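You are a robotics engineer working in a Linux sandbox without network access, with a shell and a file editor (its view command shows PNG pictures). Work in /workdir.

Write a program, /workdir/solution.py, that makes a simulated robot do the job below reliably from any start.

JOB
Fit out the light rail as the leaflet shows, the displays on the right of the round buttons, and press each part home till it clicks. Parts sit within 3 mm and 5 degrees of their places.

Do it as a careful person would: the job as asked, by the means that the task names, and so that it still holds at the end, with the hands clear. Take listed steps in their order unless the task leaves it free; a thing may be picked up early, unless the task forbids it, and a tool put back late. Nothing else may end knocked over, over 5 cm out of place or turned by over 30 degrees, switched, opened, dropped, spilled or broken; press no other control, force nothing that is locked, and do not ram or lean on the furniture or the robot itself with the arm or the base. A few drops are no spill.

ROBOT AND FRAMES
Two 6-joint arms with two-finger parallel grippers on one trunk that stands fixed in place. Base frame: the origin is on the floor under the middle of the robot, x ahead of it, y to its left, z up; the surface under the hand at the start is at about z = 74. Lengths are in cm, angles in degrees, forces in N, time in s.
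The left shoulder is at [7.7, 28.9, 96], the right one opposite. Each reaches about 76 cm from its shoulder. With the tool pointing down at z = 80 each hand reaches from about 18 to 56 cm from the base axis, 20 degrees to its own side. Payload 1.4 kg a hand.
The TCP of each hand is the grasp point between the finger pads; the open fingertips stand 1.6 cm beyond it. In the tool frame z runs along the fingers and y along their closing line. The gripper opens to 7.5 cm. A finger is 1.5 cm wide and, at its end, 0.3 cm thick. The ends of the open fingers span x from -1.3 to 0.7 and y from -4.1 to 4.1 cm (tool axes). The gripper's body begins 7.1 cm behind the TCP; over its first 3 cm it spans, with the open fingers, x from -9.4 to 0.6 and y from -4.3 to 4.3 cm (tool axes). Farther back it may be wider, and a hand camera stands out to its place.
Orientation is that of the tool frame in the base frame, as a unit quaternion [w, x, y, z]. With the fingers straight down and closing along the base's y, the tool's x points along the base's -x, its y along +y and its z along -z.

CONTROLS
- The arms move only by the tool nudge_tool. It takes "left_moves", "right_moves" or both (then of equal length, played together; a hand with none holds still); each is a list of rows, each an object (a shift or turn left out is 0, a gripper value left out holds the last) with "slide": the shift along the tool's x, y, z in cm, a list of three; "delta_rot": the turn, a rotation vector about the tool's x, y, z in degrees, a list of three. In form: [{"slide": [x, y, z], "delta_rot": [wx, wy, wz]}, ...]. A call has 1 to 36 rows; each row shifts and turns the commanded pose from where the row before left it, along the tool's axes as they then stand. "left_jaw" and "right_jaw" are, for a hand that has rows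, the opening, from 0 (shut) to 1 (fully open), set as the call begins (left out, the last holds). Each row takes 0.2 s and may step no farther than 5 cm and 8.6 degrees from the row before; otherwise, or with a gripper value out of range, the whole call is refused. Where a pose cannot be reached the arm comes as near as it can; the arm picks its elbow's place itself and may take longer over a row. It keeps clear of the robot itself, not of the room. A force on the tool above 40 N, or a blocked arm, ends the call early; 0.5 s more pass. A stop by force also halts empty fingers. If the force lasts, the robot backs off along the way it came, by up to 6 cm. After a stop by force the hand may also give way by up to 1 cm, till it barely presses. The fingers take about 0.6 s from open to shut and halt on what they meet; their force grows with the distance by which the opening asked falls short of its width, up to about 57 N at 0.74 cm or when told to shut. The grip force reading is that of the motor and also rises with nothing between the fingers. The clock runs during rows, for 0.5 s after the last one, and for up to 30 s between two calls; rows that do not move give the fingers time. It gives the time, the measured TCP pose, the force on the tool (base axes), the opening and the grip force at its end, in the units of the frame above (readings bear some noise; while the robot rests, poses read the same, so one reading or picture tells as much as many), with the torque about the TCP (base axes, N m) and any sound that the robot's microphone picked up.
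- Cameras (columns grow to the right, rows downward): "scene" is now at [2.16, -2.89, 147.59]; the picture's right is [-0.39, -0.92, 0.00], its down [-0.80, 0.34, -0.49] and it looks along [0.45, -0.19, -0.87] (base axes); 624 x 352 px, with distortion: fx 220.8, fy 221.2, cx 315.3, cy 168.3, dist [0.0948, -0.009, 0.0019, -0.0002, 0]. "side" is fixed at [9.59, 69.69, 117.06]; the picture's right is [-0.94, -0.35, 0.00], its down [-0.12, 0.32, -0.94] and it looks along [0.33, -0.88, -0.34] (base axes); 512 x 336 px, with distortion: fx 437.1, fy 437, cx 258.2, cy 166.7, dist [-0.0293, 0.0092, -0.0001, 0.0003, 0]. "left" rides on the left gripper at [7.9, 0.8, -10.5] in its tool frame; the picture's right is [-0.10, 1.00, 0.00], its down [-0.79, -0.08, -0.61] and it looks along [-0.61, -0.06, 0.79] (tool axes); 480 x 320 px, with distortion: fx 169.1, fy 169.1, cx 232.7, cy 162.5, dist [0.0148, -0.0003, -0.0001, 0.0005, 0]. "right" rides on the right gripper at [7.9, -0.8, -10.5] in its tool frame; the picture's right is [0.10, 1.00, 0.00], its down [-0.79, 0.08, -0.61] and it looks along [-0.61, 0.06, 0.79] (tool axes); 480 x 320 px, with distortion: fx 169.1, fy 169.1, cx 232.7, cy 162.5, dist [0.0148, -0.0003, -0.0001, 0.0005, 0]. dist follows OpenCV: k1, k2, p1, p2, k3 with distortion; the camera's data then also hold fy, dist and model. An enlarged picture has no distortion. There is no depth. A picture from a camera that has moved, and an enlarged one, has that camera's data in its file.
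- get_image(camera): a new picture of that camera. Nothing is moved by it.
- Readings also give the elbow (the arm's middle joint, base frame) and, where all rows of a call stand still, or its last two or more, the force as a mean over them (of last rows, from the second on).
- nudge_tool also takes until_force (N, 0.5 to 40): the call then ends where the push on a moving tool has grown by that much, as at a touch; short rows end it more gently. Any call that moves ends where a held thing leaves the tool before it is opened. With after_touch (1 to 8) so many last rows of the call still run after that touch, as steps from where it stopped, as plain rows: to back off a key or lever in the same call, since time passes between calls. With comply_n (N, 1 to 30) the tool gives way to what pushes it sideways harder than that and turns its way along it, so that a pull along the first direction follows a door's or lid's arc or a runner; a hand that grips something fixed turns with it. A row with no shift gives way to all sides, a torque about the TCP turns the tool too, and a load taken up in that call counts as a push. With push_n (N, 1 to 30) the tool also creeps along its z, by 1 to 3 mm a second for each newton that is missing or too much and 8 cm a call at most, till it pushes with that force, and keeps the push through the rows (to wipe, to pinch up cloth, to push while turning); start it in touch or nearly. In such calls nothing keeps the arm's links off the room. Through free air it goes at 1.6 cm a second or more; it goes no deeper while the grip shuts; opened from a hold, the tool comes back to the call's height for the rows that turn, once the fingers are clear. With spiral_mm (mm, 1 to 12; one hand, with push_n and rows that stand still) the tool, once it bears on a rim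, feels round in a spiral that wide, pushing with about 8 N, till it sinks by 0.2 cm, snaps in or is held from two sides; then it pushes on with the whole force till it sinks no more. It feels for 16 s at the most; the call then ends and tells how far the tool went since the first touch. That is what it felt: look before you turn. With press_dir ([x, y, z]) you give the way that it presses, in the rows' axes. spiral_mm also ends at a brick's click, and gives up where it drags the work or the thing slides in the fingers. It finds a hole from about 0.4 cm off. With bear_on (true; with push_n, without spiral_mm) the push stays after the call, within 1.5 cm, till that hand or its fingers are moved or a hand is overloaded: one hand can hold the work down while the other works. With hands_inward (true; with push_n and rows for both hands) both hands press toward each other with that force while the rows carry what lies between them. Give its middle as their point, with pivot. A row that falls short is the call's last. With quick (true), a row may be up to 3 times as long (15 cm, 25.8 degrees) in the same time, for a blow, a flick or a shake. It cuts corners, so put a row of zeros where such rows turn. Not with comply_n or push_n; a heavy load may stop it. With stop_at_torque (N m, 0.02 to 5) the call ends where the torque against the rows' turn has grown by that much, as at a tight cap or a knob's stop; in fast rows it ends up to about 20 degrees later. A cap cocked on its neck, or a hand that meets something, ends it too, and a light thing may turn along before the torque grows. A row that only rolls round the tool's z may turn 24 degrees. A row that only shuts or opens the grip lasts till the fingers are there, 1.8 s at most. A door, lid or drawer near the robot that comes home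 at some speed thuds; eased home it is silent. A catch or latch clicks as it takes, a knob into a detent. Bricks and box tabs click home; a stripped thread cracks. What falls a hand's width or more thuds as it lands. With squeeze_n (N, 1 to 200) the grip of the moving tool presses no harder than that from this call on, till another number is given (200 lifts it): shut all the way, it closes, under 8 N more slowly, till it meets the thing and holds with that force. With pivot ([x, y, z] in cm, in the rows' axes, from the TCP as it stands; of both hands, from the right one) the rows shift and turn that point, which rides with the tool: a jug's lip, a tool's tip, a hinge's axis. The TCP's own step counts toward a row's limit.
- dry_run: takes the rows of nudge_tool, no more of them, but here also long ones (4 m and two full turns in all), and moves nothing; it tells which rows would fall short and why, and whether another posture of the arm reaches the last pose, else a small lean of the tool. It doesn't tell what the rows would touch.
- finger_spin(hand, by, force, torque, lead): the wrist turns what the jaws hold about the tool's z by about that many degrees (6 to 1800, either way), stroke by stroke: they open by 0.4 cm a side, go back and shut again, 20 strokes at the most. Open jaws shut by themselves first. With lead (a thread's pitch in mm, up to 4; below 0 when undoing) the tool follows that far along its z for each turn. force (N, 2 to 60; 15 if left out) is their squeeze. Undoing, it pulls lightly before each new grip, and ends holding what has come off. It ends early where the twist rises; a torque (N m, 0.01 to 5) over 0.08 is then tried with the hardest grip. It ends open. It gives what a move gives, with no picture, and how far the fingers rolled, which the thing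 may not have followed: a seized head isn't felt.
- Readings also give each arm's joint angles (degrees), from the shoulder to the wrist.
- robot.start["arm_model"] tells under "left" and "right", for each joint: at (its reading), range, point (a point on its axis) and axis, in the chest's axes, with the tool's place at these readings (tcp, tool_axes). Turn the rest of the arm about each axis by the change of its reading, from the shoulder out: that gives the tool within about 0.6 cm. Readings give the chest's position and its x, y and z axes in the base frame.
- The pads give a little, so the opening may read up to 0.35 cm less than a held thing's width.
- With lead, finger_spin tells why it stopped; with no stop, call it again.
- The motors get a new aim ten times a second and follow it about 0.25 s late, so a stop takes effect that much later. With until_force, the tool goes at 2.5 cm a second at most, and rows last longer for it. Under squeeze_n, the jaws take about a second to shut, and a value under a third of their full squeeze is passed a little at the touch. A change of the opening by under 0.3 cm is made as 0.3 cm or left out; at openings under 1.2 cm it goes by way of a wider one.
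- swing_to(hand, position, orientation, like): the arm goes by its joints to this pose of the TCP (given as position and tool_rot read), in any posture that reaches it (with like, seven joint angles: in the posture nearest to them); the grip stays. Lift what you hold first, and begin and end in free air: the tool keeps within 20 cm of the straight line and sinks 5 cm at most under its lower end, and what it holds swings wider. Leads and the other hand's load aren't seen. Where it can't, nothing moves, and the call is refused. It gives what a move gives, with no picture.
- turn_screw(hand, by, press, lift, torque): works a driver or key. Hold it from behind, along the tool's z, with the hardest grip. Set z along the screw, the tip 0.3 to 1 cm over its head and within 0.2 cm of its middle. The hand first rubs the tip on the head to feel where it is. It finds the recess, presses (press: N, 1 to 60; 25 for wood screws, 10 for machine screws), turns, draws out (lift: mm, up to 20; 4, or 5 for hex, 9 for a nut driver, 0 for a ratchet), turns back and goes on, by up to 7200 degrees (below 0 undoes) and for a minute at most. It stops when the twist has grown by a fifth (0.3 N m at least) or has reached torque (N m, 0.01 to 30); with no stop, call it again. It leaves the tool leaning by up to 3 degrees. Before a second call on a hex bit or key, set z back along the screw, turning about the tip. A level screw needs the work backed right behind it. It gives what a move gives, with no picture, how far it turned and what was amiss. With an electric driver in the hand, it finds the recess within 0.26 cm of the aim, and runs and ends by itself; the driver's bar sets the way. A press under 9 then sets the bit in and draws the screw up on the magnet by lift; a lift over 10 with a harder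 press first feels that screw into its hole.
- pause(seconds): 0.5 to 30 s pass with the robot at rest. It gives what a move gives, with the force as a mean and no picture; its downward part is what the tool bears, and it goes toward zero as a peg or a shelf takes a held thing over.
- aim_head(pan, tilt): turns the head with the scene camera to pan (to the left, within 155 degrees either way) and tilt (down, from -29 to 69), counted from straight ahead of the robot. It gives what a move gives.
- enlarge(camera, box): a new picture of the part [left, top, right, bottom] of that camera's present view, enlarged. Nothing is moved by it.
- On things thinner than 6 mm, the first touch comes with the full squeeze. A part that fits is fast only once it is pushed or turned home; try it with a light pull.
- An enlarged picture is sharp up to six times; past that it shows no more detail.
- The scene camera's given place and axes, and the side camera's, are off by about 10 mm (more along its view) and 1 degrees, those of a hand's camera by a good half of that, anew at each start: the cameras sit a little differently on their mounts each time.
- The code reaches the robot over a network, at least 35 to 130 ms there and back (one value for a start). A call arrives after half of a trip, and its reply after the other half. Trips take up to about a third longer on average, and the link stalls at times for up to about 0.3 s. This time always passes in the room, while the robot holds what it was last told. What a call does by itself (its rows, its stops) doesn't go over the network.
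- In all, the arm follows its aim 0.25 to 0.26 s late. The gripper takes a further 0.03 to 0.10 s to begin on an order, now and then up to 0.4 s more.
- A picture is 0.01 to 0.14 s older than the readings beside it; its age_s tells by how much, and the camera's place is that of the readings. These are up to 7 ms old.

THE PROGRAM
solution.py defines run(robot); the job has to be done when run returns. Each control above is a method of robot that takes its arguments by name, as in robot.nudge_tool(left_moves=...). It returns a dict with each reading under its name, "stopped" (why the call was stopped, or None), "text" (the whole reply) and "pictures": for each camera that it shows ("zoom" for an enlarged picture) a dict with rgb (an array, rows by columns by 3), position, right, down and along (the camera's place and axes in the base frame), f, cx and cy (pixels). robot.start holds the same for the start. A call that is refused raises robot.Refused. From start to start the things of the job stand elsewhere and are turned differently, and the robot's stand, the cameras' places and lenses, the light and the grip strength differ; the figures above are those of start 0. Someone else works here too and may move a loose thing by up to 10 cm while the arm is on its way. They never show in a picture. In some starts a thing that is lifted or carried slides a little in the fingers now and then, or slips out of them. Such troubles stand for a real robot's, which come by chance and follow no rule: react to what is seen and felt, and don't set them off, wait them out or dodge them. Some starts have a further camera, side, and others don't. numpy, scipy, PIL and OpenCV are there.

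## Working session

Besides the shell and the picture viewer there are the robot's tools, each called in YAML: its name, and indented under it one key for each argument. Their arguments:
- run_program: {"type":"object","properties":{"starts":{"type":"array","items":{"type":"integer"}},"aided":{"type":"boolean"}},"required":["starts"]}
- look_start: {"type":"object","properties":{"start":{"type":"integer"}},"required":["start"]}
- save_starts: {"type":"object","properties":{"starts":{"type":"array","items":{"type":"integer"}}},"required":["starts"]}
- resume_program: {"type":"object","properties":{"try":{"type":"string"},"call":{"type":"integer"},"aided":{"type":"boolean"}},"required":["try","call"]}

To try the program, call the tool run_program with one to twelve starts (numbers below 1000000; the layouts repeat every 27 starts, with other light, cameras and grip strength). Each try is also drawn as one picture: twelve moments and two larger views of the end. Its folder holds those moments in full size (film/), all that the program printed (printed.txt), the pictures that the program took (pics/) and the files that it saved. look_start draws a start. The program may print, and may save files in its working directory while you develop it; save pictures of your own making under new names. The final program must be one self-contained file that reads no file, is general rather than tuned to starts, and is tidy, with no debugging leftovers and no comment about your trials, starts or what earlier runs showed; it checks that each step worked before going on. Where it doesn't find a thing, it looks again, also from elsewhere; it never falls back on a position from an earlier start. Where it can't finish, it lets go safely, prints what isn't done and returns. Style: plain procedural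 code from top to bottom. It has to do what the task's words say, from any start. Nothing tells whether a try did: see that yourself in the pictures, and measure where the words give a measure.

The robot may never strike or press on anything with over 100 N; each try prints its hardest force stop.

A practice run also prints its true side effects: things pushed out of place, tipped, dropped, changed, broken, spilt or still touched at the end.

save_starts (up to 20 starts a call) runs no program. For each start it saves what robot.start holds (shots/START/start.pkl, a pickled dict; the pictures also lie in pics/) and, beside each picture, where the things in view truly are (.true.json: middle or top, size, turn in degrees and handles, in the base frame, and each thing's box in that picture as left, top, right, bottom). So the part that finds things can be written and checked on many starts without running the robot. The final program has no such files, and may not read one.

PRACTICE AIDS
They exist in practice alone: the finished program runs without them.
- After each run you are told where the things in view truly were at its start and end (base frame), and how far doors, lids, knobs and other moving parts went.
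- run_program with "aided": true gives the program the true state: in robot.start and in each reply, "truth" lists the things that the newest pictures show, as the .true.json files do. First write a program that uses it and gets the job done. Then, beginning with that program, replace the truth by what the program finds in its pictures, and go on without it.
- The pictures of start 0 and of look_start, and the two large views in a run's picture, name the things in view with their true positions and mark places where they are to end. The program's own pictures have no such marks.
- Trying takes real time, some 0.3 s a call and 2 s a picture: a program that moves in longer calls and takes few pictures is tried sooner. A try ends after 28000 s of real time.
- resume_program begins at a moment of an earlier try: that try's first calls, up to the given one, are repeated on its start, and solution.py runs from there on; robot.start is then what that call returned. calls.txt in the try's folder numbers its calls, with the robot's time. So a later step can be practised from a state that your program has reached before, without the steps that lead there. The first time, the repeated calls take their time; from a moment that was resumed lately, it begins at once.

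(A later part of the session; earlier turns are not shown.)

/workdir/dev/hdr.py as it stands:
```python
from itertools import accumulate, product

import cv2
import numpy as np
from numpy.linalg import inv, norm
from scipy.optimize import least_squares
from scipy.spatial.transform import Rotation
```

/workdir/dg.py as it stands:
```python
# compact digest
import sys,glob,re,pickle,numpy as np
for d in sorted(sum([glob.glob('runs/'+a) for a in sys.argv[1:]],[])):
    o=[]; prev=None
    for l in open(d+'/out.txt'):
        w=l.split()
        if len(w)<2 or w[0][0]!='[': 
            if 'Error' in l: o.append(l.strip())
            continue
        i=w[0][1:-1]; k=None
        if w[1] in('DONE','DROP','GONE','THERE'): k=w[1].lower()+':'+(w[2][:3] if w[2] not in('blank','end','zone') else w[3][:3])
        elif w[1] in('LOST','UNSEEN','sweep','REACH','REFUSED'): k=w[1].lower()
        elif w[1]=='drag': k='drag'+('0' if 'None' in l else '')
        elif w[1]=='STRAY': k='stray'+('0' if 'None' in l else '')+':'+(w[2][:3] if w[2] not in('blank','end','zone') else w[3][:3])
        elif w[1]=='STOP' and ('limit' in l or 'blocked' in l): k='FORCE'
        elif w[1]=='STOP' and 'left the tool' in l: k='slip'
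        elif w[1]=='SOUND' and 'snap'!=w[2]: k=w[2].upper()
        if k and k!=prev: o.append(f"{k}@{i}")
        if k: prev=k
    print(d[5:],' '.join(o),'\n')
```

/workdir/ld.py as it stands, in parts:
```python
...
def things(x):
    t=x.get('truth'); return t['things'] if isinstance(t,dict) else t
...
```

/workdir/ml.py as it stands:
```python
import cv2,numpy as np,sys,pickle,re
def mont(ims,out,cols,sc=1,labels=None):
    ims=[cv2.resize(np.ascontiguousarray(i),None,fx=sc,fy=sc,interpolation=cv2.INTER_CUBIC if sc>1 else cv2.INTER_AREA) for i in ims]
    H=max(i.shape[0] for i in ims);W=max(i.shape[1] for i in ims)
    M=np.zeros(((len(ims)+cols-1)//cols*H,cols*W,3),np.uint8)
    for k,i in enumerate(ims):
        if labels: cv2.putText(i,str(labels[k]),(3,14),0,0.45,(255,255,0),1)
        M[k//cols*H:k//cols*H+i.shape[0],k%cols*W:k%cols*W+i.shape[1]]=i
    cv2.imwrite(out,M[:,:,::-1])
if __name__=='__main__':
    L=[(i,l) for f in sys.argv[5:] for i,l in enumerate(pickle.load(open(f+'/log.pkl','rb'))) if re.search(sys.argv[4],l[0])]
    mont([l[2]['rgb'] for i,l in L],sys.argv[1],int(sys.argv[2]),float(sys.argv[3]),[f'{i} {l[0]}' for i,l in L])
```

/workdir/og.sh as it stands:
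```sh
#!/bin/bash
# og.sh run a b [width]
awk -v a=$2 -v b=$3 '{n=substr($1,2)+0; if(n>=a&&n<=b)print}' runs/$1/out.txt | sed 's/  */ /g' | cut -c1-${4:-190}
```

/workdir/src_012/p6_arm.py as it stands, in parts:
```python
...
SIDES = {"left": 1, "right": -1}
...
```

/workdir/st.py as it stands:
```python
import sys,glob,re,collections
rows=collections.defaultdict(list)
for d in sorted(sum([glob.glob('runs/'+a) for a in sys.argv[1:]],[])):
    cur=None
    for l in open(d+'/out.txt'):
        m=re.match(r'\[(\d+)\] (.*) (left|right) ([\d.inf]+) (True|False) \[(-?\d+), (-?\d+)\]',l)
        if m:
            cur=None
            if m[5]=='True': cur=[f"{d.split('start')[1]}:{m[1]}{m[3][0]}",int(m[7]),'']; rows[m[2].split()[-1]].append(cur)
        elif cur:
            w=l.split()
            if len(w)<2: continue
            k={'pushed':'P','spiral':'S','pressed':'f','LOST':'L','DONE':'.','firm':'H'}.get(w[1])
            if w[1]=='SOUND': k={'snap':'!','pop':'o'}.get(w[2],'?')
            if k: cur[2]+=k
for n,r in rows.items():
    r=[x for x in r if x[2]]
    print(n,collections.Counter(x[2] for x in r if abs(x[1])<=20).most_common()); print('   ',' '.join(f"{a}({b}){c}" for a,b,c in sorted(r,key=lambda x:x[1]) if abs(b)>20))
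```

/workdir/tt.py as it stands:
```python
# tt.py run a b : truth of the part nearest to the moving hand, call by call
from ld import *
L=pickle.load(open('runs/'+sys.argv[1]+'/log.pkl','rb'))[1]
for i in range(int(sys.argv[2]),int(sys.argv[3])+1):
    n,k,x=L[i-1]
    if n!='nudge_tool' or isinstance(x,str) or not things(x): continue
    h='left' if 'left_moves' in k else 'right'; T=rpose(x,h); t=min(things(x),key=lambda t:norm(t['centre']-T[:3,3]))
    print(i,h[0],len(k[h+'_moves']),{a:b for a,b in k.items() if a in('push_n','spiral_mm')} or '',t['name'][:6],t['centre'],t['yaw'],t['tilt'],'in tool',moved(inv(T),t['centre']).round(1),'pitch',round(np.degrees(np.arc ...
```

run_program:
  starts: [20,22,23,24,25,26]
  aided: true

```text
start 20: the program ran to its end; ended at 1083 s after 680 calls; force stops 0; side effects: none; picture: runs/013_start20/film.png
truly, at the start (base frame, cm): end terminator middle [39.4, 32.3, 75.0], turned -51.0 degrees; zone controller middle [41.0, -3.8, 75.6], turned -124.0 degrees; light module middle [33.7, -30.5, 75.3], turned -96.0 degrees; blank cover middle [40.7, -48.5, 75.1], turned 130.0 degrees; light module middle [56.2, 25.2, 75.3], turned 52.0 degrees; blank cover middle [70.6, -33.9, 75.1], turned 100.0 degrees; light module middle [39.2, -21.5, 75.3], turned -142.0 degrees; blank cover middle [52.1, -23.8, 75.1], turned -179.0 degrees; light module middle [61.0, -3.2, 75.3], turned 175.0 degrees; end terminator middle [32.7, 12.7, 75.0], turned -36.0 degrees; beacon middle [52.9, 0.7, 75.5], turned 120.0 degrees
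truly, at the end (base frame, cm): end terminator middle [48.0, 15.4, 77.1], turned 77.0 degrees; zone controller middle [48.0, 10.8, 77.2], turned -91.0 degrees; light module middle [48.0, 4.3, 76.9], turned -90.0 degrees; blank cover middle [48.0, -0.7, 76.7], turned 91.0 degrees; light module middle [48.0, -5.6, 77.0], turned -90.0 degrees; blank cover middle [48.0, -20.5, 76.7], turned -90.0 degrees; light module middle [48.0, -15.5, 77.0], turned -89.0 degrees; blank cover middle [48.0, -10.6, 76.7], turned -90.0 degrees; light module middle [48.0, -25.4, 77.0], turned -90.0 degrees; end terminator middle [48.0, -30.4, 77.1], turned 73.0 degrees; beacon middle [48.0, 12.0, 80.3], turned 62.0 degrees
Done: every part has clicked home on the rail.

start 22: the program ran to its end; ended at 1895 s after 1134 calls; force stops 0; side effects: none; picture: runs/013_start22/film.png
truly, at the start (base frame, cm): end terminator middle [62.3, 11.0, 75.0], turned -23.0 degrees; zone controller middle [37.2, -15.4, 75.6], turned -164.0 degrees; light module middle [57.8, -43.2, 75.3], turned 11.0 degrees; blank cover middle [23.3, -27.2, 75.1], turned 154.0 degrees; light module middle [38.0, 28.2, 75.3], turned 100.0 degrees; blank cover middle [35.7, -24.9, 75.1], turned -144.0 degrees; light module middle [35.4, -49.8, 75.3], turned -2.0 degrees; blank cover middle [51.1, -36.0, 75.1], turned 159.0 degrees; light module middle [50.3, -26.5, 75.3], turned -46.0 degrees; end terminator middle [49.0, -9.0, 75.0], turned 26.0 degrees; beacon middle [50.4, 22.2, 75.5], turned 111.0 degrees
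truly, at the end (base frame, cm): end terminator middle [43.0, 5.4, 77.1], turned 142.0 degrees; zone controller middle [43.0, 0.8, 77.2], turned -90.0 degrees; light module middle [43.0, -5.7, 76.9], turned -89.0 degrees; blank cover middle [43.0, -30.5, 76.7], turned -90.0 degrees; light module middle [43.0, -15.6, 77.0], turned -90.0 degrees; blank cover middle [43.0, -20.6, 76.7], turned -90.0 degrees; light module middle [43.0, -25.5, 76.9], turned -90.0 degrees; blank cover middle [43.0, -10.7, 76.7], turned -89.0 degrees; light module middle [43.0, -35.5, 77.0], turned -91.0 degrees; end terminator middle [43.0, -40.4, 77.1], turned 32.0 degrees; beacon middle [43.0, 2.0, 80.3], turned 69.0 degrees
Done: every part has clicked home on the rail.

start 23: the program ran to its end; ended at 986 s after 644 calls; force stops 0; side effects: none; picture: runs/013_start23/film.png
truly, at the start (base frame, cm): end terminator middle [63.4, -12.8, 75.0], turned 43.0 degrees; zone controller middle [57.1, -21.7, 75.6], turned 120.0 degrees; light module middle [42.0, -37.0, 75.3], turned 68.0 degrees; blank cover middle [48.2, -64.2, 75.1], turned -86.0 degrees; light module middle [58.8, 0.5, 75.3], turned -161.0 degrees; blank cover middle [46.9, -53.1, 75.1], turned 145.0 degrees; light module middle [36.7, -46.3, 75.3], turned 133.0 degrees; blank cover middle [57.0, -29.7, 75.1], turned -74.0 degrees; light module middle [33.4, -26.6, 75.3], turned 136.0 degrees; end terminator middle [65.1, -22.2, 75.0], turned 139.0 degrees; beacon middle [43.2, -2.0, 75.5], turned -124.0 degrees
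truly, at the end (base frame, cm): end terminator middle [48.0, 0.4, 77.1], turned 97.0 degrees; zone controller middle [48.0, -4.2, 77.2], turned -90.0 degrees; light module middle [48.0, -10.7, 77.0], turned -90.0 degrees; blank cover middle [48.0, -25.6, 76.7], turned -90.0 degrees; light module middle [48.0, -20.6, 76.9], turned -90.0 degrees; blank cover middle [48.0, -35.5, 76.7], turned -90.0 degrees; light module middle [48.0, -30.5, 77.0], turned -90.0 degrees; blank cover middle [48.0, -15.7, 76.7], turned -90.0 degrees; light module middle [48.0, -40.4, 77.0], turned -90.0 degrees; end terminator middle [48.0, -45.4, 77.1], turned -119.0 degrees; beacon middle [48.0, -3.0, 80.3], turned 157.0 degrees
Done: every part has clicked home on the rail.

start 24: the program ran to its end; ended at 1122 s after 714 calls; force stops 0; side effects: none; picture: runs/013_start24/film.png
truly, at the start (base frame, cm): end terminator middle [53.1, 3.5, 75.0], turned -110.0 degrees; zone controller middle [55.9, -9.7, 75.6], turned -68.0 degrees; light module middle [67.0, -51.6, 75.3], turned -47.0 degrees; blank cover middle [58.0, -59.7, 75.1], turned -140.0 degrees; light module middle [36.4, 10.1, 75.3], turned -85.0 degrees; blank cover middle [52.7, -33.4, 75.1], turned 149.0 degrees; light module middle [40.0, -31.4, 75.3], turned -8.0 degrees; blank cover middle [65.9, -22.8, 75.1], turned 54.0 degrees; light module middle [53.2, -19.5, 75.3], turned -73.0 degrees; end terminator middle [53.4, 17.6, 75.0], turned 156.0 degrees; beacon middle [37.9, -11.0, 75.5], turned 153.0 degrees
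truly, at the end (base frame, cm): end terminator middle [48.0, 5.4, 77.1], turned 84.0 degrees; zone controller middle [48.0, 0.8, 77.2], turned -90.0 degrees; light module middle [48.0, -5.7, 77.0], turned -90.0 degrees; blank cover middle [48.0, -20.6, 76.7], turned -89.0 degrees; light module middle [48.0, -15.6, 77.0], turned -90.0 degrees; blank cover middle [48.0, -10.7, 76.7], turned -91.0 degrees; light module middle [48.0, -25.6, 77.0], turned -90.0 degrees; blank cover middle [48.0, -30.5, 76.7], turned 90.0 degrees; light module middle [48.0, -35.5, 77.0], turned -90.0 degrees; end terminator middle [48.0, -40.4, 77.1], turned -39.0 degrees; beacon middle [48.0, 2.0, 80.3], turned 155.0 degrees
Done: every part has clicked home on the rail.

start 25: the program ran to its end; ended at 1501 s after 892 calls; force stops 0; side effects: pl beacon on the floor; picture: runs/013_start25/film.png
truly, at the start (base frame, cm): end terminator middle [57.1, 6.7, 75.0], turned 3.0 degrees; zone controller middle [57.9, -1.7, 75.6], turned 115.0 degrees; light module middle [60.6, -41.8, 75.3], turned -43.0 degrees; blank cover middle [49.5, -47.0, 75.1], turned 11.0 degrees; light module middle [65.7, 42.8, 75.3], turned -166.0 degrees; blank cover middle [41.3, -22.2, 75.1], turned 4.0 degrees; light module middle [32.4, -7.8, 75.3], turned -21.0 degrees; blank cover middle [55.6, -25.5, 75.1], turned 58.0 degrees; light module middle [42.3, 16.5, 75.3], turned -1.0 degrees; end terminator middle [60.9, 20.5, 75.0], turned -85.0 degrees; beacon middle [39.9, 33.6, 75.5], turned -22.0 degrees
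truly, at the end (base frame, cm): end terminator middle [48.0, -25.4, 77.1], turned -93.0 degrees; zone controller middle [48.0, 15.8, 77.2], turned -90.0 degrees; light module middle [48.0, 9.3, 76.9], turned -90.0 degrees; blank cover middle [48.0, -15.5, 76.7], turned 90.0 degrees; light module middle [48.0, -0.6, 76.9], turned -90.0 degrees; blank cover middle [48.0, -5.6, 76.7], turned 89.0 degrees; light module middle [48.0, -10.6, 77.0], turned -91.0 degrees; blank cover middle [48.0, 4.3, 76.7], turned 90.0 degrees; light module middle [48.0, -20.5, 76.9], turned -91.0 degrees; end terminator middle [48.0, 20.4, 77.1], turned 79.0 degrees; beacon middle [22.0, 163.0, 1.6], turned -49.0 degrees
Not done: not every part could be found, reached and pressed home. Still to be fitted: beacon.

start 26: the program ran to its end; ended at 1820 s after 1079 calls; force stops 1, the hardest at 40 N; side effects: none; picture: runs/013_start26/film.png
truly, at the start (base frame, cm): end terminator middle [36.3, 9.7, 75.0], turned -171.0 degrees; zone controller middle [40.4, -0.6, 75.6], turned 83.0 degrees; light module middle [30.9, -21.4, 75.3], turned 143.0 degrees; blank cover middle [32.9, -9.7, 75.1], turned 133.0 degrees; light module middle [56.1, -5.6, 75.3], turned 67.0 degrees; blank cover middle [55.0, -32.6, 75.1], turned -154.0 degrees; light module middle [55.4, 9.2, 75.3], turned 147.0 degrees; blank cover middle [61.0, -40.8, 75.1], turned 57.0 degrees; light module middle [65.0, 24.7, 75.3], turned -82.0 degrees; end terminator middle [36.0, 18.5, 75.0], turned 59.0 degrees; beacon middle [53.8, 27.0, 75.5], turned -96.0 degrees
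truly, at the end (base frame, cm): end terminator middle [48.0, 20.4, 77.1], turned 103.0 degrees; zone controller middle [48.0, 15.8, 77.2], turned -90.0 degrees; light module middle [48.0, 9.3, 77.0], turned -91.0 degrees; blank cover middle [48.0, -15.5, 76.7], turned -90.0 degrees; light module middle [48.0, -0.6, 76.9], turned -90.0 degrees; blank cover middle [48.0, 4.3, 76.7], turned 90.0 degrees; light module middle [48.0, -10.5, 77.0], turned -90.0 degrees; blank cover middle [48.0, -5.6, 76.7], turned -90.0 degrees; light module middle [48.0, -20.5, 76.9], turned -90.0 degrees; end terminator middle [48.0, -25.4, 77.1], turned 30.0 degrees; beacon middle [48.0, 17.0, 80.3], turned 62.0 degrees
Done: every part has clicked home on the rail.
```

```bash
cd /workdir; cp -r src src_013; sed -i "s/'sweep','REACH'/'pluck','REACH'/" dg.py; python dg.py '013_*' | cut -c1-1300; grep -h 'plucked' runs/013_*/out.txt | tr '\n' ' '; echo; grep -h ' lower' runs/013_*/out.txt | awk '{printf "%s ", $3}'; echo; python st.py '013_*' | cut -c1-250
```

```text
013_start20 done:cov@91 drop:cov@153 lost@153 drag@168 done:cov@225 drop:ter@261 lost@261 done:ter@308 slip@377 lost@377 done:blu@450 done:red@477 done:yel@504 done:gre@548 done:con@592 drag@603 done:bea@672 

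013_start22 drop:cov@67 lost@67 stray:cov@77 pluck@82 done:cov@137 drop:cov@151 lost@151 done:cov@239 drop:cov@301 lost@301 stray:cov@311 pluck@315 slip@414 lost@414 done:ter@488 done:blu@535 done:red@584 done:con@627 done:bea@672 done:cov@772 drop:yel@889 lost@889 drag@909 drop:yel@951 lost@951 stray:ter@961 done:yel@994 done:gre@1020 done:ter@1126 

013_start23 drop:cov@85 lost@85 drop:cov@109 lost@109 unseen@126 pluck@153 slip@159 THUD@159 done:cov@196 drag@235 done:cov@285 done:ter@327 done:blu@423 done:red@465 done:yel@494 done:gre@526 done:con@569 drag@573 done:bea@636 

013_start24 drop:cov@67 lost@67 stray:cov@77 pluck@81 done:cov@155 drop:cov@216 lost@216 done:cov@252 slip@285 lost@285 drop:ter@309 lost@309 done:ter@347 done:blu@451 done:red@483 drop:yel@497 lost@497 done:yel@533 done:gre@577 done:con@622 drop:bea@636 lost@636 done:bea@705 

013_start25 done:cov@91 done:ter@210 done:blu@319 done:red@367 done:yel@394 drop:gre@432 lost@432 done:gre@486 drop:con@521 lost@521 THUD,@522 THUD@523 stray0:bea@531 done:con@646 stray0:bea@654 

013_start26 drop:cov@68 lost@68 drop:cov@93 lost@93 stray:cov@103 pluck@107 slip@112 drop:cov@137 lost@137 done:cov@201 drag@209 FORCE@306 done:cov@322 drag@325 done:cov@402 drop:ter@438 lost@438 slip@463 THUD@463 lost@463 drop:ter@507 lost@507 done:ter@555 done:blu@721 slip@754 lost@754 reach@855 done:red@865 done:yel@918 done:gre@969 done:con@1013 done:bea@1071 

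[86]   plucked 3.10 [319]   plucked 2.93 [158]   plucked 2.92 [86]   plucked 2.94 [111]   plucked 2.94 
0.70 0.74 0.78 0.67 0.59 0.58 0.79 0.83 1.33 0.69 0.48 0.06 0.42 0.51 0.60 0.77 0.70 0.13 0.53 0.52 0.86 0.56 0.62 0.66 0.55 0.10 0.56 1.56 1.02 0.94 0.65 0.53 0.94 0.62 0.63 0.64 0.44 0.48 0.65 0.69 0.71 0.72 0.68 0.72 0.57 0.75 1.02 0.77 0.57 0.56 0.63 1.72 -0.03 0.64 0.45 0.53 0.70 0.57 0.72 0.70 0.70 0.71 0.54 0.62 0.70 0.57 0.59 0.35 0.32 0.67 
cover [('PS!f.', 8), ('L', 8), ('P!S.', 5), ('!P.', 2), ('PSPS', 1), ('PSPSfff', 1), ('PSL', 1), ('L?', 1), ('PSPS!f.', 1), ('PS!.', 1)]
    24:158r(-30)P!S. 22:140r(25)L
terminator [('L', 1)]
    20:249r(45)L 20:274r(45)PS!f. 20:330l(45)P!f. 22:448r(45)P!f. 22:1090r(45)P!f. 23:351l(45)P!f. 24:275r(45)L 24:369l(45)P!f. 25:188r(45)!P. 25:232l(45)P!f. 26:426r(45)L 26:495r(45)L 26:520r(45)P!f. 26:578l(45)!P. 22:1036r(50)PSPS 23:288r(50)P!f. 2
module [('P!S.', 21), ('L', 6), ('PSPS', 1), ('PSPS!f.', 1)]
    23:426r(-30)P!f. 20:454l(-25)P!S.
controller [('PS!f.', 4), ('!P.', 1), ('L??', 1), ('PSPS!f.', 1)]
    
beacon []
    20:631l(45)P!f. 22:631l(45)P!f. 23:601r(45)P!f. 24:625l(45)L 24:669r(45)P!f. 26:1036l(45)P!f.
```

```bash
cd /workdir && export OMP_NUM_THREADS=1; ./og.sh 013_start22 77 100 150; ./og.sh 013_start22 315 335 150;  ./og.sh 013_start24 81 98 150; ./og.sh 013_start25 486 532 150 | grep -v 'held\| at \|check'; cat > tb.py <<'E'
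# tb.py run name a b : truth of a named thing whenever it changes
from ld import *
L=pickle.load(open('runs/'+sys.argv[1]+'/log.pkl','rb'))[1]; last=None
for i in range(int(sys.argv[3]),min(int(sys.argv[4]),len(L))+1):
    n,k,x=L[i-1]
    if isinstance(x,str) or not things(x): continue
    c=[(t['centre'],t['tilt']) for t in things(x) if sys.argv[2] in t['name']]
    if c!=last and (c or len(sys.argv)>5): print(i,n[:5],c,[x.get(h+'_position') for h in SIDES if h+'_moves' in k]); last=c
E
python tb.py 013_start25 beacon 1 540 1 | tail; python tb.py 013_start25 controller 505 540;  python tb.py 012_start15 beacon 600 760 | tail -5; python tb.py 012_start15 controller 740 760
```

```text
[77] STRAY blank cover [43.02 -6.36 77.5 ]
[77] SURVEY [('blank cover', [24.0, -29.0, 75.0, 0.0, -0.0, 154.0]), ('blank cover', [52.0, -38.0, 75.0, -0.0, 0.0, 159.0]), ('blank cover', [43.0, -6
[82] rail [ 0.29 0.17 0.18 0.65 -0.25 0.16] 0.98 491
[82] pluck [43.02 -6.36 77.5 ] [np.float64(3.53016286638176), np.float64(0.3), np.float64(6.625598443519209)] [ 43.11 -6.41 78.3 0. -0. 150. ]
[86] plucked 3.10
[88] lower 0.48 [-0.4, -0.1, 1.2]
[99] SURVEY [('blank cover', [24.0, -29.0, 75.0, 0.0, -0.0, 154.0]), ('blank cover', [52.0, -38.0, 75.0, -0.0, 0.0, 159.0]), ('blank cover', [26.0, -6
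[315] rail [ 0.04 0.01 0.07 -0.06 0.8 0.06] 0.94 480
[315] pluck [ 42.81 -33.23 77.5 ] [np.float64(3.7728848513141457), np.float64(0.3), np.float64(32.865250252561935)] [ 42.71 -33.21 78.3 -0. -0. -10. ]
[319] plucked 2.93
[321] lower 0.60 [-0.3, -0.2, 1.0]
[331] SURVEY [('blank cover', [30.0, -1.0, 75.0, 0.0, 0.0, 112.0])]
[335] seen [ 0.21 -0.72 -0.19 0. 0.08 -0.32] 0.55 0.87
[335] blank cover right 0.00 True [0, 0] [30.74 -0.7 ] [ 43.45 -32.24]
[81] rail [ 0.25 0.06 0.14 0.14 0.95 -0.02] 1.00 512
[81] pluck [46.93 -6.42 77.5 ] [np.float64(4.0777201642224075), np.float64(0.3), np.float64(10.954877767573464)] [46.83 -6.44 78.3 0. -0. 10. ]
[86] plucked 2.94
[88] lower 0.53 [-0.7, -0.4, -0.3]
[98] SURVEY [('blank cover', [28.0, -3.0, 75.0, -0.0, 0.0, 120.0]), ('blank cover', [66.0, -23.0, 75.0, -0.0, -0.0, 54.0]), ('blank cover', [58.0, -60
[486] DONE green module
[491] seen [-0.33 -0.09 0.09 -0.13 0.15 -0.06] 0.61 0.85
[491] zone controller left 3.48 False [-35, -35] [58.25 -1.76] [30. 0.]
[497] shut 3.96
[502] slid 0.15 [-0.02 0. 0.03 -0. 0.18 -0. ] 0.70 88
[504] lower 0.75 [-0.2, -0.7, 0.5]
[504] down [-0.13 -0.01 0.42 -0.36 -0.09 -0.53] [-0.2, -0.7, 0.5]
[510] seen [-0.02 0.02 0.01 -0.06 0.03 0.85] 0.63 0.87
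[510] zone controller left 0.00 True [0, 0] [29.97 -0. ] [47.89 15.81]
[516] shut 3.93
[519] slid 0.15 [ 0.02 -0.01 -0.09 0.09 0.32 -0.19] 0.58 67
[519] slid 0.33 [ 0.06 -0.01 -0.14 0.15 0.68 -0.18] 0.57 67
[521] DROP zone controller
[521] LOST
[522] SOUND thud, thud, thud, thud
[523] SOUND thud
[531] STRAY beacon None
[531] SURVEY [('zone controller', [45.0, 34.0, 76.0, 180.0, -9.0, 0.0])]
1 swing [([39.9, 33.6, 75.5], 90)] []
521 nudge [([16.9, 50.9, 75.6], 90)] [[47.2, 21.88, 83.96]]
522 nudge [([15.2, 124.9, 4.4], 150)] [[47.2, 21.88, 83.97]]
523 nudge [([22.3, 162.6, 1.6], 90)] [[47.12, 21.97, 89.34]]
524 nudge [([22.0, 163.0, 1.6], 90)] [[12.24, 52.27, 100.42]]
505 nudge [([30.1, 0.4, 75.6], 0)] [[29.43, -1.06, 77.15]]
516 nudge [([30.1, 0.3, 75.6], 0)] [[29.59, -1.77, 76.67]]
517 nudge [([30.0, 0.4, 76.9], 0)] [[29.55, -1.6, 78.05]]
518 nudge [([30.0, 0.4, 81.1], 1)] [[29.55, -1.6, 82.26]]
520 nudge [([47.3, 22.5, 82.9], 1)] [[47.21, 21.88, 83.95]]
521 nudge [([45.3, 33.6, 75.6], 180)] [[47.2, 21.88, 83.96]]
540 nudge [([45.4, 33.7, 75.6], 180)] [[45.24, 33.9, 77.09]]
600 nudge [([37.6, -9.3, 75.5], 90)] [[56.12, -40.43, 78.27]]
746 nudge [([35.1, -16.7, 75.6], 90)] [[42.2, -3.03, 83.76]]
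747 nudge [([24.6, -49.3, 75.6], 90)] [[42.2, -3.03, 83.76]]
748 nudge [([13.6, -91.0, 27.7], 60)] [[42.21, -3.14, 89.1]]
749 nudge [([47.0, -115.1, 1.6], 90)] [[12.26, -52.18, 100.18]]
740 nudge [([30.0, -18.9, 75.6], 0)] [[29.63, -18.42, 76.39]]
741 nudge [([29.9, -18.9, 75.6], 0)] [[29.61, -18.35, 76.4]]
742 nudge [([30.0, -18.8, 76.9], 0)] [[29.7, -18.39, 77.75]]
743 nudge [([29.9, -18.8, 81.2], 0)] [[29.61, -18.38, 82.12]]
745 nudge [([42.8, -3.4, 82.8], 1)] [[42.26, -3.0, 83.83]]
746 nudge [([37.5, -4.2, 77.4], 82)] [[42.2, -3.03, 83.76]]
747 nudge [([37.3, -3.0, 76.0], 90)] [[42.2, -3.03, 83.76]]
```

```bash
cd /workdir && export OMP_NUM_THREADS=1; f(){ ./og.sh $1 $2 $3 150 | grep -v ' rail\| slid'; }; f 013_start20 364 378; python tt.py 013_start20 372 378 | cut -c1-140; echo; f 013_start22 402 415; python tt.py 013_start22 409 415| cut -c1-140; echo; f 013_start24 274 286; python tt.py 013_start24 280 286| cut -c1-140; echo;  f 013_start26 450 464; python tt.py 013_start26 457 464| cut -c1-140; echo; f 013_start26 742 755; python tt.py 013_start26 749 755| cut -c1-140
```

```text
[364] SOUND snap
[364] pressed 20 [-0.02 0.26 0.09] [-2.1, -3.6, 21.6]
[365] DONE end terminator
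[369] seen [-0.32 -0.28 0.05 0.09 0.17 0.37] 0.75 0.99
[369] blue module right 2.00 True [-20, -20] [ 32.31 -28.34] [46.7 6.19]
[371] check [-0.01 -0.04 0.07 0.1 -0.05 -0.22] 0.90
[374] at [-0.09 0.03 0.07 -0.04 -0.23 0.01] [0.7, -0.5, -0.1]
[375] shut 3.93
[377] STOP in row 4 (right hand): the held thing left the tool
[377] LOST
372 r 2  light  [33.6, -30.5, 75.3] -99.0 0 in tool [ 0.9 -0.3  6.7] pitch -21 5.71 [-0.9, 1.6, 0.0] 
373 r 4  light  [33.6, -30.5, 75.3] -99.0 0 in tool [ 0.6 -0.2  3.7] pitch -21 5.71 [0.5, -0.7, 0.5] 
374 r 5  light  [33.6, -30.5, 75.3] -99.0 0 in tool [ 0.3 -0.3  1.4] pitch -21 5.71 [0.7, -0.5, -0.1] 
375 r 2  light  [33.6, -30.5, 75.3] -99.0 0 in tool [ 0.3 -0.3  1.3] pitch -21 3.93 [1.8, -0.6, 0.5] 
376 r 4  light  [33.5, -30.5, 76.7] -99.0 1 in tool [ 0.2 -0.2  1.4] pitch -21 3.93 [0.2, 0.2, -1.6] 
377 r 4  light  [31.5, -30.7, 76.0] -70.0 90 in tool [1.4 1.7 6. ] pitch -21 2.9 [0.0, 0.2, -0.2] 
378 r 2  light  [31.5, -30.7, 76.0] -70.0 90 in tool [1.4 1.7 6. ] pitch -21 6.63 [0.0, 0.5, -0.5] 

[404] seen [ 0.1 0.14 0.38 -2.81 0.01 -0. ] 0.53 0.87
[404] end terminator right 5.97 False [-10, -10] [ 49.16 -10.8 ] [ 29.81 -11.08]
[406] check [-0.01 0.01 0.1 0. -0. 0.1 ] 0.92
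[409] at [ 0.05 -0.01 -0.04 -0.11 -0.04 -0.03] [-2.3, -0.3, 1.3]
[410] shut 2.00
[413] held [-0. 0.04 -0. -0.03 0.03 0.13] 0.95 30
[414] STOP in row 10 (right hand): the held thing left the tool
[414] LOST

[275] seen [ 0.02 -0.18 -0.24 -0.78 -0.08 0. ] 0.61 0.97
[275] end terminator right 3.39 True [-45, 45] [41.34 0.18] [ 47.96 -40.95]
[277] check [ 0.01 -0.02 0.25 -0. -0.01 -0.06] 0.95
[280] at [ 0. -0.01 -0.01 0.24 -0.32 0.21] [-0.7, -1.3, 0.6]
[281] shut 1.98
[284] held [-0.11 0.01 0.08 -0.01 0.57 0.01] 0.94 15
[285] STOP in row 4 (right hand): the held thing left the tool
[285] LOST
280 r 5  end te [40.5, 0.6, 75.1] 92.0 90 in tool [-0.3 -0.8  2. ] pitch -46 3.81 [-0.7, -1.3, 0.6] 
281 r 2  end te [40.6, 0.9, 75.1] 92.0 90 in tool [-0.3 -0.6  2. ] pitch -46 1.98 [0.2, -0.8, 0.4] 
282 r 4  end te [40.5, 0.7, 76.1] 90.0 90 in tool [-0.1 -0.7  2.1] pitch -46 1.98 [-0.2, 0.3, -1.4] 
283 r 4  end te [38.4, 0.7, 79.6] 89.0 90 in tool [-0.2 -0.8  2.2] pitch -46 1.98 [0.9, 1.4, 0.1] 
285 r 28  blank  [48.0, -10.7, 76.7] -91.0 0 in tool [-1.  -5.3  8.1] pitch -34 0.0 [-2.3, -1.1, -0.2] 
286 r 2  blank  [48.0, -10.7, 76.7] -91.0 0 in tool [-0.9 -5.4  8.1] pitch -34 3.69 [-0.9, -1.8, -0.5] 

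[451] seen [ 0.24 -0.06 0.2 3.58 0.02 0. ] 0.55 0.93
[451] end terminator right 5.89 False [0, 0] [ 48.56 -46.58] [ 37.81 -14.92]
[453] check [ 0. 0.06 -0.04 0. -0. -0.15] 0.85
[458] at [ 0.04 0.03 -0.17 0.1 0.1 -0.03] [-1.9, -1.1, 10.9]
[459] shut 2.00
[462] held [ 0. 0. 0.02 -0.01 -0.36 0.02] 0.97 29
[463] STOP in row 16 (right hand): the held thing left the tool
[463] SOUND thud
[463] LOST
457 r 2  end te [48.6, -46.6, 75.1] 179.0 90 in tool [1.5 0.  0.6] pitch -1 3.8 [2.3, -1.4, 12.5] 
458 r 2  end te [48.6, -46.6, 75.1] 179.0 90 in tool [1.4 0.  0.6] pitch -1 3.8 [-1.9, -1.1, 10.9] 
459 r 2  end te [48.2, -46.6, 75.1] 8.0 90 in tool [1.4 0.  0.5] pitch -1 2.0 [-3.2, -1.2, 11.8] 
460 r 4  end te [48.5, -46.7, 75.2] 0.0 90 in tool [ 1.4 -0.1  0.9] pitch -2 2.0 [2.9, -0.2, -0.3] 
461 r 5  end te [48.5, -46.6, 80.0] -1.0 90 in tool [ 1.4 -0.   0.9] pitch -2 2.0 [-1.8, -0.2, -0.8] 
463 r 16  end te [37.1, -9.6, 75.8] 69.0 131 in tool [ 5.3 -0.5  5.7] pitch 1 0.0 [0.6, 1.2, -1.4] thud
464 r 2  end te [35.5, -8.4, 75.1] 51.0 90 in tool [ 6.7 -1.9  6.4] pitch 1 3.69 [0.2, 0.4, -0.3] 

[744] seen [-0. -0.13 0.4 -0.03 -0. -1.19] 0.62 0.98
[744] red module right 0.29 True [-10, -10] [30.08 0.1 ] [47.74 -1.14]
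[746] check [-0.1 -0. -0.09 -0.03 -0.01 -0.06] 0.95
[749] at [-0.06 -0.03 0.03 0.06 -0.23 -0.06] [-0.7, -0.6, 0.3]
[750] shut 3.90
[753] held [-0.15 0. 0.03 0.04 -0.13 0.1 ] 0.77 73
[754] STOP in row 4 (right hand): the held thing left the tool
[754] LOST
749 r 5  light  [30.2, 0.6, 75.3] 138.0 0 in tool [-1.  -0.5  1.9] pitch -10 5.69 [-0.7, -0.6, 0.3] 
750 r 2  light  [30.2, 0.5, 75.3] 138.0 0 in tool [-1.  -0.6  1.8] pitch -9 3.9 [-0.6, 0.0, 2.8] 
751 r 4  light  [30.1, 0.3, 76.5] 138.0 0 in tool [-1.2 -0.7  1.9] pitch -10 3.9 [0.4, 0.8, -1.2] 
752 r 4  light  [30.0, 0.9, 80.7] 138.0 0 in tool [-1.1 -0.6  1.9] pitch -9 3.9 [1.4, -0.2, -1.5] 
754 r 22  light  [34.3, 6.5, 75.3] 110.0 180 in tool [ 0.6  3.  11.4] pitch -10 0.0 [-1.2, -2.1, -0.5] 
755 r 2  light  [34.3, 6.5, 75.3] 110.0 180 in tool [ 0.7  3.  11.4] pitch -10 3.69 [-0.7, 0.2, -0.3] 
```

```bash
cd /workdir && export OMP_NUM_THREADS=1; cat st.py | head -30; sed -i 's/^    print(.*sorted.*$/&/' st.py; f(){ ./og.sh $1 $2 $3 130 | grep -v ' rail\| slid\| at \|check\|shut'; }; f 013_start26 240 322
```

```text
import sys,glob,re,collections
rows=collections.defaultdict(list)
for d in sorted(sum([glob.glob('runs/'+a) for a in sys.argv[1:]],[])):
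    cur=None
    for l in open(d+'/out.txt'):
        m=re.match(r'\[(\d+)\] (.*) (left|right) ([\d.inf]+) (True|False) \[(-?\d+), (-?\d+)\]',l)
        if m:
            cur=None
            if m[5]=='True': cur=[f"{d.split('start')[1]}:{m[1]}{m[3][0]}",int(m[7]),'']; rows[m[2].split()[-1]].append(cur)
        elif cur:
            w=l.split()
            if len(w)<2: continue
            k={'pushed':'P','spiral':'S','pressed':'f','LOST':'L','DONE':'.','firm':'H'}.get(w[1])
            if w[1]=='SOUND': k={'snap':'!','pop':'o'}.get(w[2],'?')
            if k: cur[2]+=k
for n,r in rows.items():
    r=[x for x in r if x[2]]
    print(n,collections.Counter(x[2] for x in r if abs(x[1])<=20).most_common()); print('   ',' '.join(f"{a}({b}){c}" for a,b,c in sorted(r,key=lambda x:x[1]) if abs(b)>20))
[243] seen [-0.24 -0.13 0.12 -0.07 0.1 -0.05] 0.77 0.76
[243] blank cover left 7.79 False [35, -45] [29.83 13.78] [30.34 0.6 ]
[255] held [ 0.31 0.04 0.17 0.03 0.18 -0.03] 0.32 23
[257] held [-0.06 0. 0.07 0. -0.02 0. ] 0.77 39
[259] lower 0.45 [1.0, 0.9, 3.1]
[259] down [-0.53 -0.01 -0.07 0.06 -0.2 0.17] [1.0, 0.9, 3.1]
[264] seen [ 0.09 0.1 -0.03 0.33 -9.99 -0.07] 0.72 0.91
[264] blank cover left 3.80 False [20, -21] [30.45 0.59] [29.74 0.46]
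[273] held [ 0.2 0. -0.08 -0.06 0.38 0.08] 0.60 37
[275] held [ 0.02 0. -0.06 0.02 0.14 -0.01] 0.90 50
[277] lower 0.53 [-0.2, 0.4, 3.0]
[277] down [-0.23 -0.07 0.24 -0.44 -0.04 -0.03] [-0.2, 0.4, 3.0]
[284] seen [-0.24 0.16 -0.24 0.07 -0.01 -0.16] 0.91 0.95
[284] blank cover right 0.96 True [-49, 0] [29.71 0.83] [47.78 -6.09]
[293] held [ 0.03 -0. 0.01 0.02 -0.03 -0.01] 0.82 27
[296] held [ 0.01 0. -0. 0. 0.01 -0.01] 0.91 38
[296] off [ 0.42 -0.19 6.94 -0.37 -0.05 0.88]
[299] held [ 0.01 0. -0.01 0. 0. -0.01] 0.96 47
[299] off [-0.01 0.33 2.12 0.16 0.36 0.07]
[302] held [ 0.01 0. 0. 0. -0.02 -0.01] 0.90 44
[302] off [ 0.1 0.13 1.17 -0.24 0.06 -0.04]
[305] held [-0.02 0. -0.02 0. -0.02 -0. ] 0.94 42
[305] off [-0.06 0. 1.07 0.17 0.12 -0.35]
[306] pushed [-0.01 -0. 0.03 0.25 0.4 -0.4 ] [2.9, 2.1, 3.7] 559.5
[307] spiral [ 0.18 0.4 -0.01 -1.95 -0.45 0.28] [0.7, -0.5, 5.7] 576.7 / [-0.11, 0.01, 0.11]
[310] held [ 0.03 0. 0.01 -0. -0.03 -0. ] 0.92 44
[310] off [ 0.12 0.01 0.18 -2.03 -0.45 0.24]
[321] SOUND snap
[321] pressed 20 [-0.04 0.18 -0.19] [1.5, -3.3, 21.4]
[322] DONE blank cover
```

```bash
cd /workdir && export OMP_NUM_THREADS=1; cat >> st.py <<'E'
print('odd:',[f"{n}:{a}({b}){c}" for n,r in rows.items() for a,b,c in r if c.count('P')>1 or 'ff' in c or 'o' in c or ('P' in c and '.' not in c)])
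E
python st.py '013_*' | tail -1;  f(){ ./og.sh $1 $2 $3 130 | grep -v ' rail\| at \[\|check\|shut'; }; f 013_start22 1036 1080; python tt.py 013_start22 1045 1080 | cut -c1-140
```

```text
odd: ['cover:22:242r(-15)PSPS', 'cover:22:335r(0)PSPSfff', 'cover:23:56r(0)PSL', 'cover:24:101r(0)PSPS!f.', 'terminator:22:1036r(50)PSPS', 'module:26:631l(0)PSPS', 'module:26:807r(-10)PSPS!f.', 'controller:25:592l(0)PSPS!f.']
[1036] seen [-0.03 -0.29 0.06 -9.17 -0. 0. ] 0.55 0.79
[1036] end terminator right 3.96 True [-40, 50] [30. 1.41] [ 43.45 -42.19]
[1045] held [ 0. -0. 0. 0. -0. 0.] 0.00 0
[1045] slid 0.15 [ 0. -0. 0. 0. -0. 0.] 0.00 0
[1045] slid 0.33 [-0.19 0. -0.72 -0. -6.97 -0. ] 0.75 9
[1049] held [-0.01 -0. -0.01 0. -0.02 0. ] 0.53 9
[1049] slid 0.15 [ 0.02 -0. -0.05 0. -0.14 0. ] 0.62 10
[1049] slid 0.33 [ 0.11 0. -0.16 -0.01 -0.8 -0.01] 0.79 12
[1049] off [ 2.35 0.09 4.69 -1.07 0.69 0.47]
[1052] held [ 0. -0. -0.01 0. -0.02 0. ] 0.56 9
[1052] slid 0.15 [ 0.03 -0. -0.05 0. -0.16 0. ] 0.59 9
[1052] slid 0.33 [ 0.1 0. -0.14 -0.01 -0.71 -0.01] 0.75 12
[1052] off [ 0.14 0.16 2.46 0.11 0.55 -0.04]
[1055] held [ 0. -0. -0. 0. -0.02 0. ] 0.53 9
[1055] slid 0.15 [ 0.04 0. -0.04 0. -0.14 0.01] 0.56 9
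[1055] slid 0.33 [ 0.08 -0. -0.08 -0. -1.95 0. ] 0.75 12
[1055] off [-0.02 -0.04 1.27 0.14 0.17 0.1 ]
[1056] pushed [-0.03 0.19 0.78 -0.17 1.67 -0.09] [-5.8, -1.4, 15.3] 1784.7
[1058] held [ 0.01 -0. -0. 0. -0.02 0. ] 0.62 10
[1058] slid 0.15 [ 0.04 -0. -0.05 0. -0.16 0.01] 0.62 10
[1058] off [ 0.01 0.21 0.85 -0.65 1.78 -0.15]
[1059] spiral [ 0.61 0.06 1.57 -1.25 5.52 4.36] [-7.8, -0.4, 10.9] 1795.9 / [-0.66, -0.44, 0.65]
[1062] held [-0.01 -0. -0.01 0. -0.01 0. ] 0.53 9
[1062] slid 0.15 [ 0.01 0. -0.03 0. -0.08 -0. ] 0.65 11
[1062] slid 0.33 [ 0.09 -0. -0.09 -0.01 -1.92 0.01] 0.75 12
[1062] off [ 0.57 -0.03 1.34 -1.14 4.46 4.57]
[1066] held [ 0. -0. -0. 0. -0.01 -0. ] 0.71 12
[1066] slid 0.15 [ 0.02 -0. -0.03 -0. -0.09 0. ] 0.69 11
[1066] off [ 2.72 0.04 4.93 -0.82 0.3 0.11]
[1069] held [ 0.01 -0. -0. 0. -0.01 -0. ] 0.62 10
[1069] slid 0.15 [ 0.04 -0. -0.04 0. -0.13 0.01] 0.69 11
[1069] off [ 0.08 0.16 2.44 0.04 0.16 -0.1 ]
[1072] held [ 0. 0. -0. 0. -0.01 0. ] 0.53 9
[1072] slid 0.15 [ 0.03 -0. -0.03 0. -0.11 0. ] 0.56 9
[1072] slid 0.33 [ 0.07 0. -0.09 -0. -1.26 0. ] 0.75 12
[1072] off [ 0.08 0.01 1.26 -0.41 -0.24 -0.1 ]
[1073] pushed [-0.01 0.09 0.81 -0.54 1.55 -0.04] [-6.3, 0.0, 13.9] 1806.2
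[1075] held [ 0. -0. -0.01 0. -0.02 -0. ] 0.65 11
[1075] slid 0.15 [ 0.03 0. -0.04 0. -0.13 0.01] 0.69 11
[1075] off [ 0.07 0.11 0.86 -0.93 1.72 -0.11]
[1076] STOP in row 8 (right hand): it sank and bears again, or is held from two sides
[1076] spiral [ 0.94 -0.42 1.6 -1.31 5.41 3.09] [-1.3, 1.6, 4.2] 1823.2 / [-1.01, -0.11, 0.61]
[1079] held [ 0.01 0. 0. 0. -0.01 0. ] 0.56 9
[1079] slid 0.15 [ 0.05 0. -0.04 0. -0.16 0. ] 0.66 10
[1079] slid 0.33 [ 0.07 -0. -0.04 -0.01 -2.29 0. ] 0.75 12
[1079] off [ 0.74 -0.57 1.52 -1.42 5.24 3.39]
1046 r 36  end te [42.6, -32.6, 83.1] 40.0 60 in tool [-1.   0.2  0.2] pitch 47 1.97 [-0.9, 0.2, 0.1] 
1047 r 9  end te [41.3, -42.2, 81.8] 36.0 46 in tool [-0.9  0.4  0.1] pitch 57 1.97 [-1.2, 1.6, 0.7] 
1050 r 5  end te [42.9, -40.7, 79.6] 34.0 46 in tool [-0.9  0.4  0. ] pitch 56 1.97 [-0.5, 0.8, 1.5] 
1053 r 3  end te [42.9, -40.4, 78.4] 34.0 47 in tool [-0.9  0.5  0.1] pitch 56 1.97 [-0.3, -0.9, 0.0] 
1056 r 8 {'push_n': 14} end te [43.0, -40.7, 78.0] 34.0 45 in tool [-0.9  0.5 -0.1] pitch 58 1.97 [-5.8, -1.4, 15.3] 
1059 r 8 {'push_n': 26, 'spiral_mm': 6} end te [42.4, -41.0, 78.7] 40.0 41 in tool [-0.8  0.4 -0. ] pitch 62 1.97 [-7.8, -0.4, 10.9] 
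1060 r 4 {'push_n': 3} end te [42.5, -40.9, 78.5] 40.0 42 in tool [-0.9  0.4  0. ] pitch 61 1.97 [-2.9, -1.0, 4.6] 
1063 r 4  end te [42.7, -41.0, 80.1] 39.0 43 in tool [-0.9  0.5  0.1] pitch 60 1.97 [1.9, -1.1, -1.1] 
1064 r 3  end te [41.0, -42.4, 82.0] 35.0 46 in tool [-0.9  0.4  0.2] pitch 56 1.97 [0.5, -1.5, 0.1] 
1067 r 5  end te [43.0, -40.6, 79.6] 33.0 47 in tool [-0.9  0.4  0.1] pitch 56 1.97 [-1.0, -0.2, 1.8] 
1070 r 3  end te [42.9, -40.5, 78.4] 34.0 47 in tool [-0.8  0.4  0.1] pitch 56 1.97 [-0.8, 0.8, 1.7] 
1073 r 8 {'push_n': 14} end te [42.9, -40.6, 78.0] 34.0 45 in tool [-0.8  0.4 -0. ] pitch 57 1.97 [-6.3, 0.0, 13.9] 
1076 r 8 {'push_n': 26, 'spiral_mm': 6} end te [42.0, -40.7, 78.7] 39.0 41 in tool [-0.7  0.5  0.2] pitch 62 1.97 [-1.3, 1.6, 4.2] 
1077 r 4 {'push_n': 3} end te [41.9, -40.6, 78.6] 39.0 41 in tool [-0.8  0.3  0.2] pitch 61 1.97 [-0.5, 1.2, 3.8] 
1080 r 4  end te [41.7, -40.6, 79.8] 39.0 43 in tool [-0.9  0.4  0.3] pitch 60 1.97 [0.3, 0.7, -0.7] 
```

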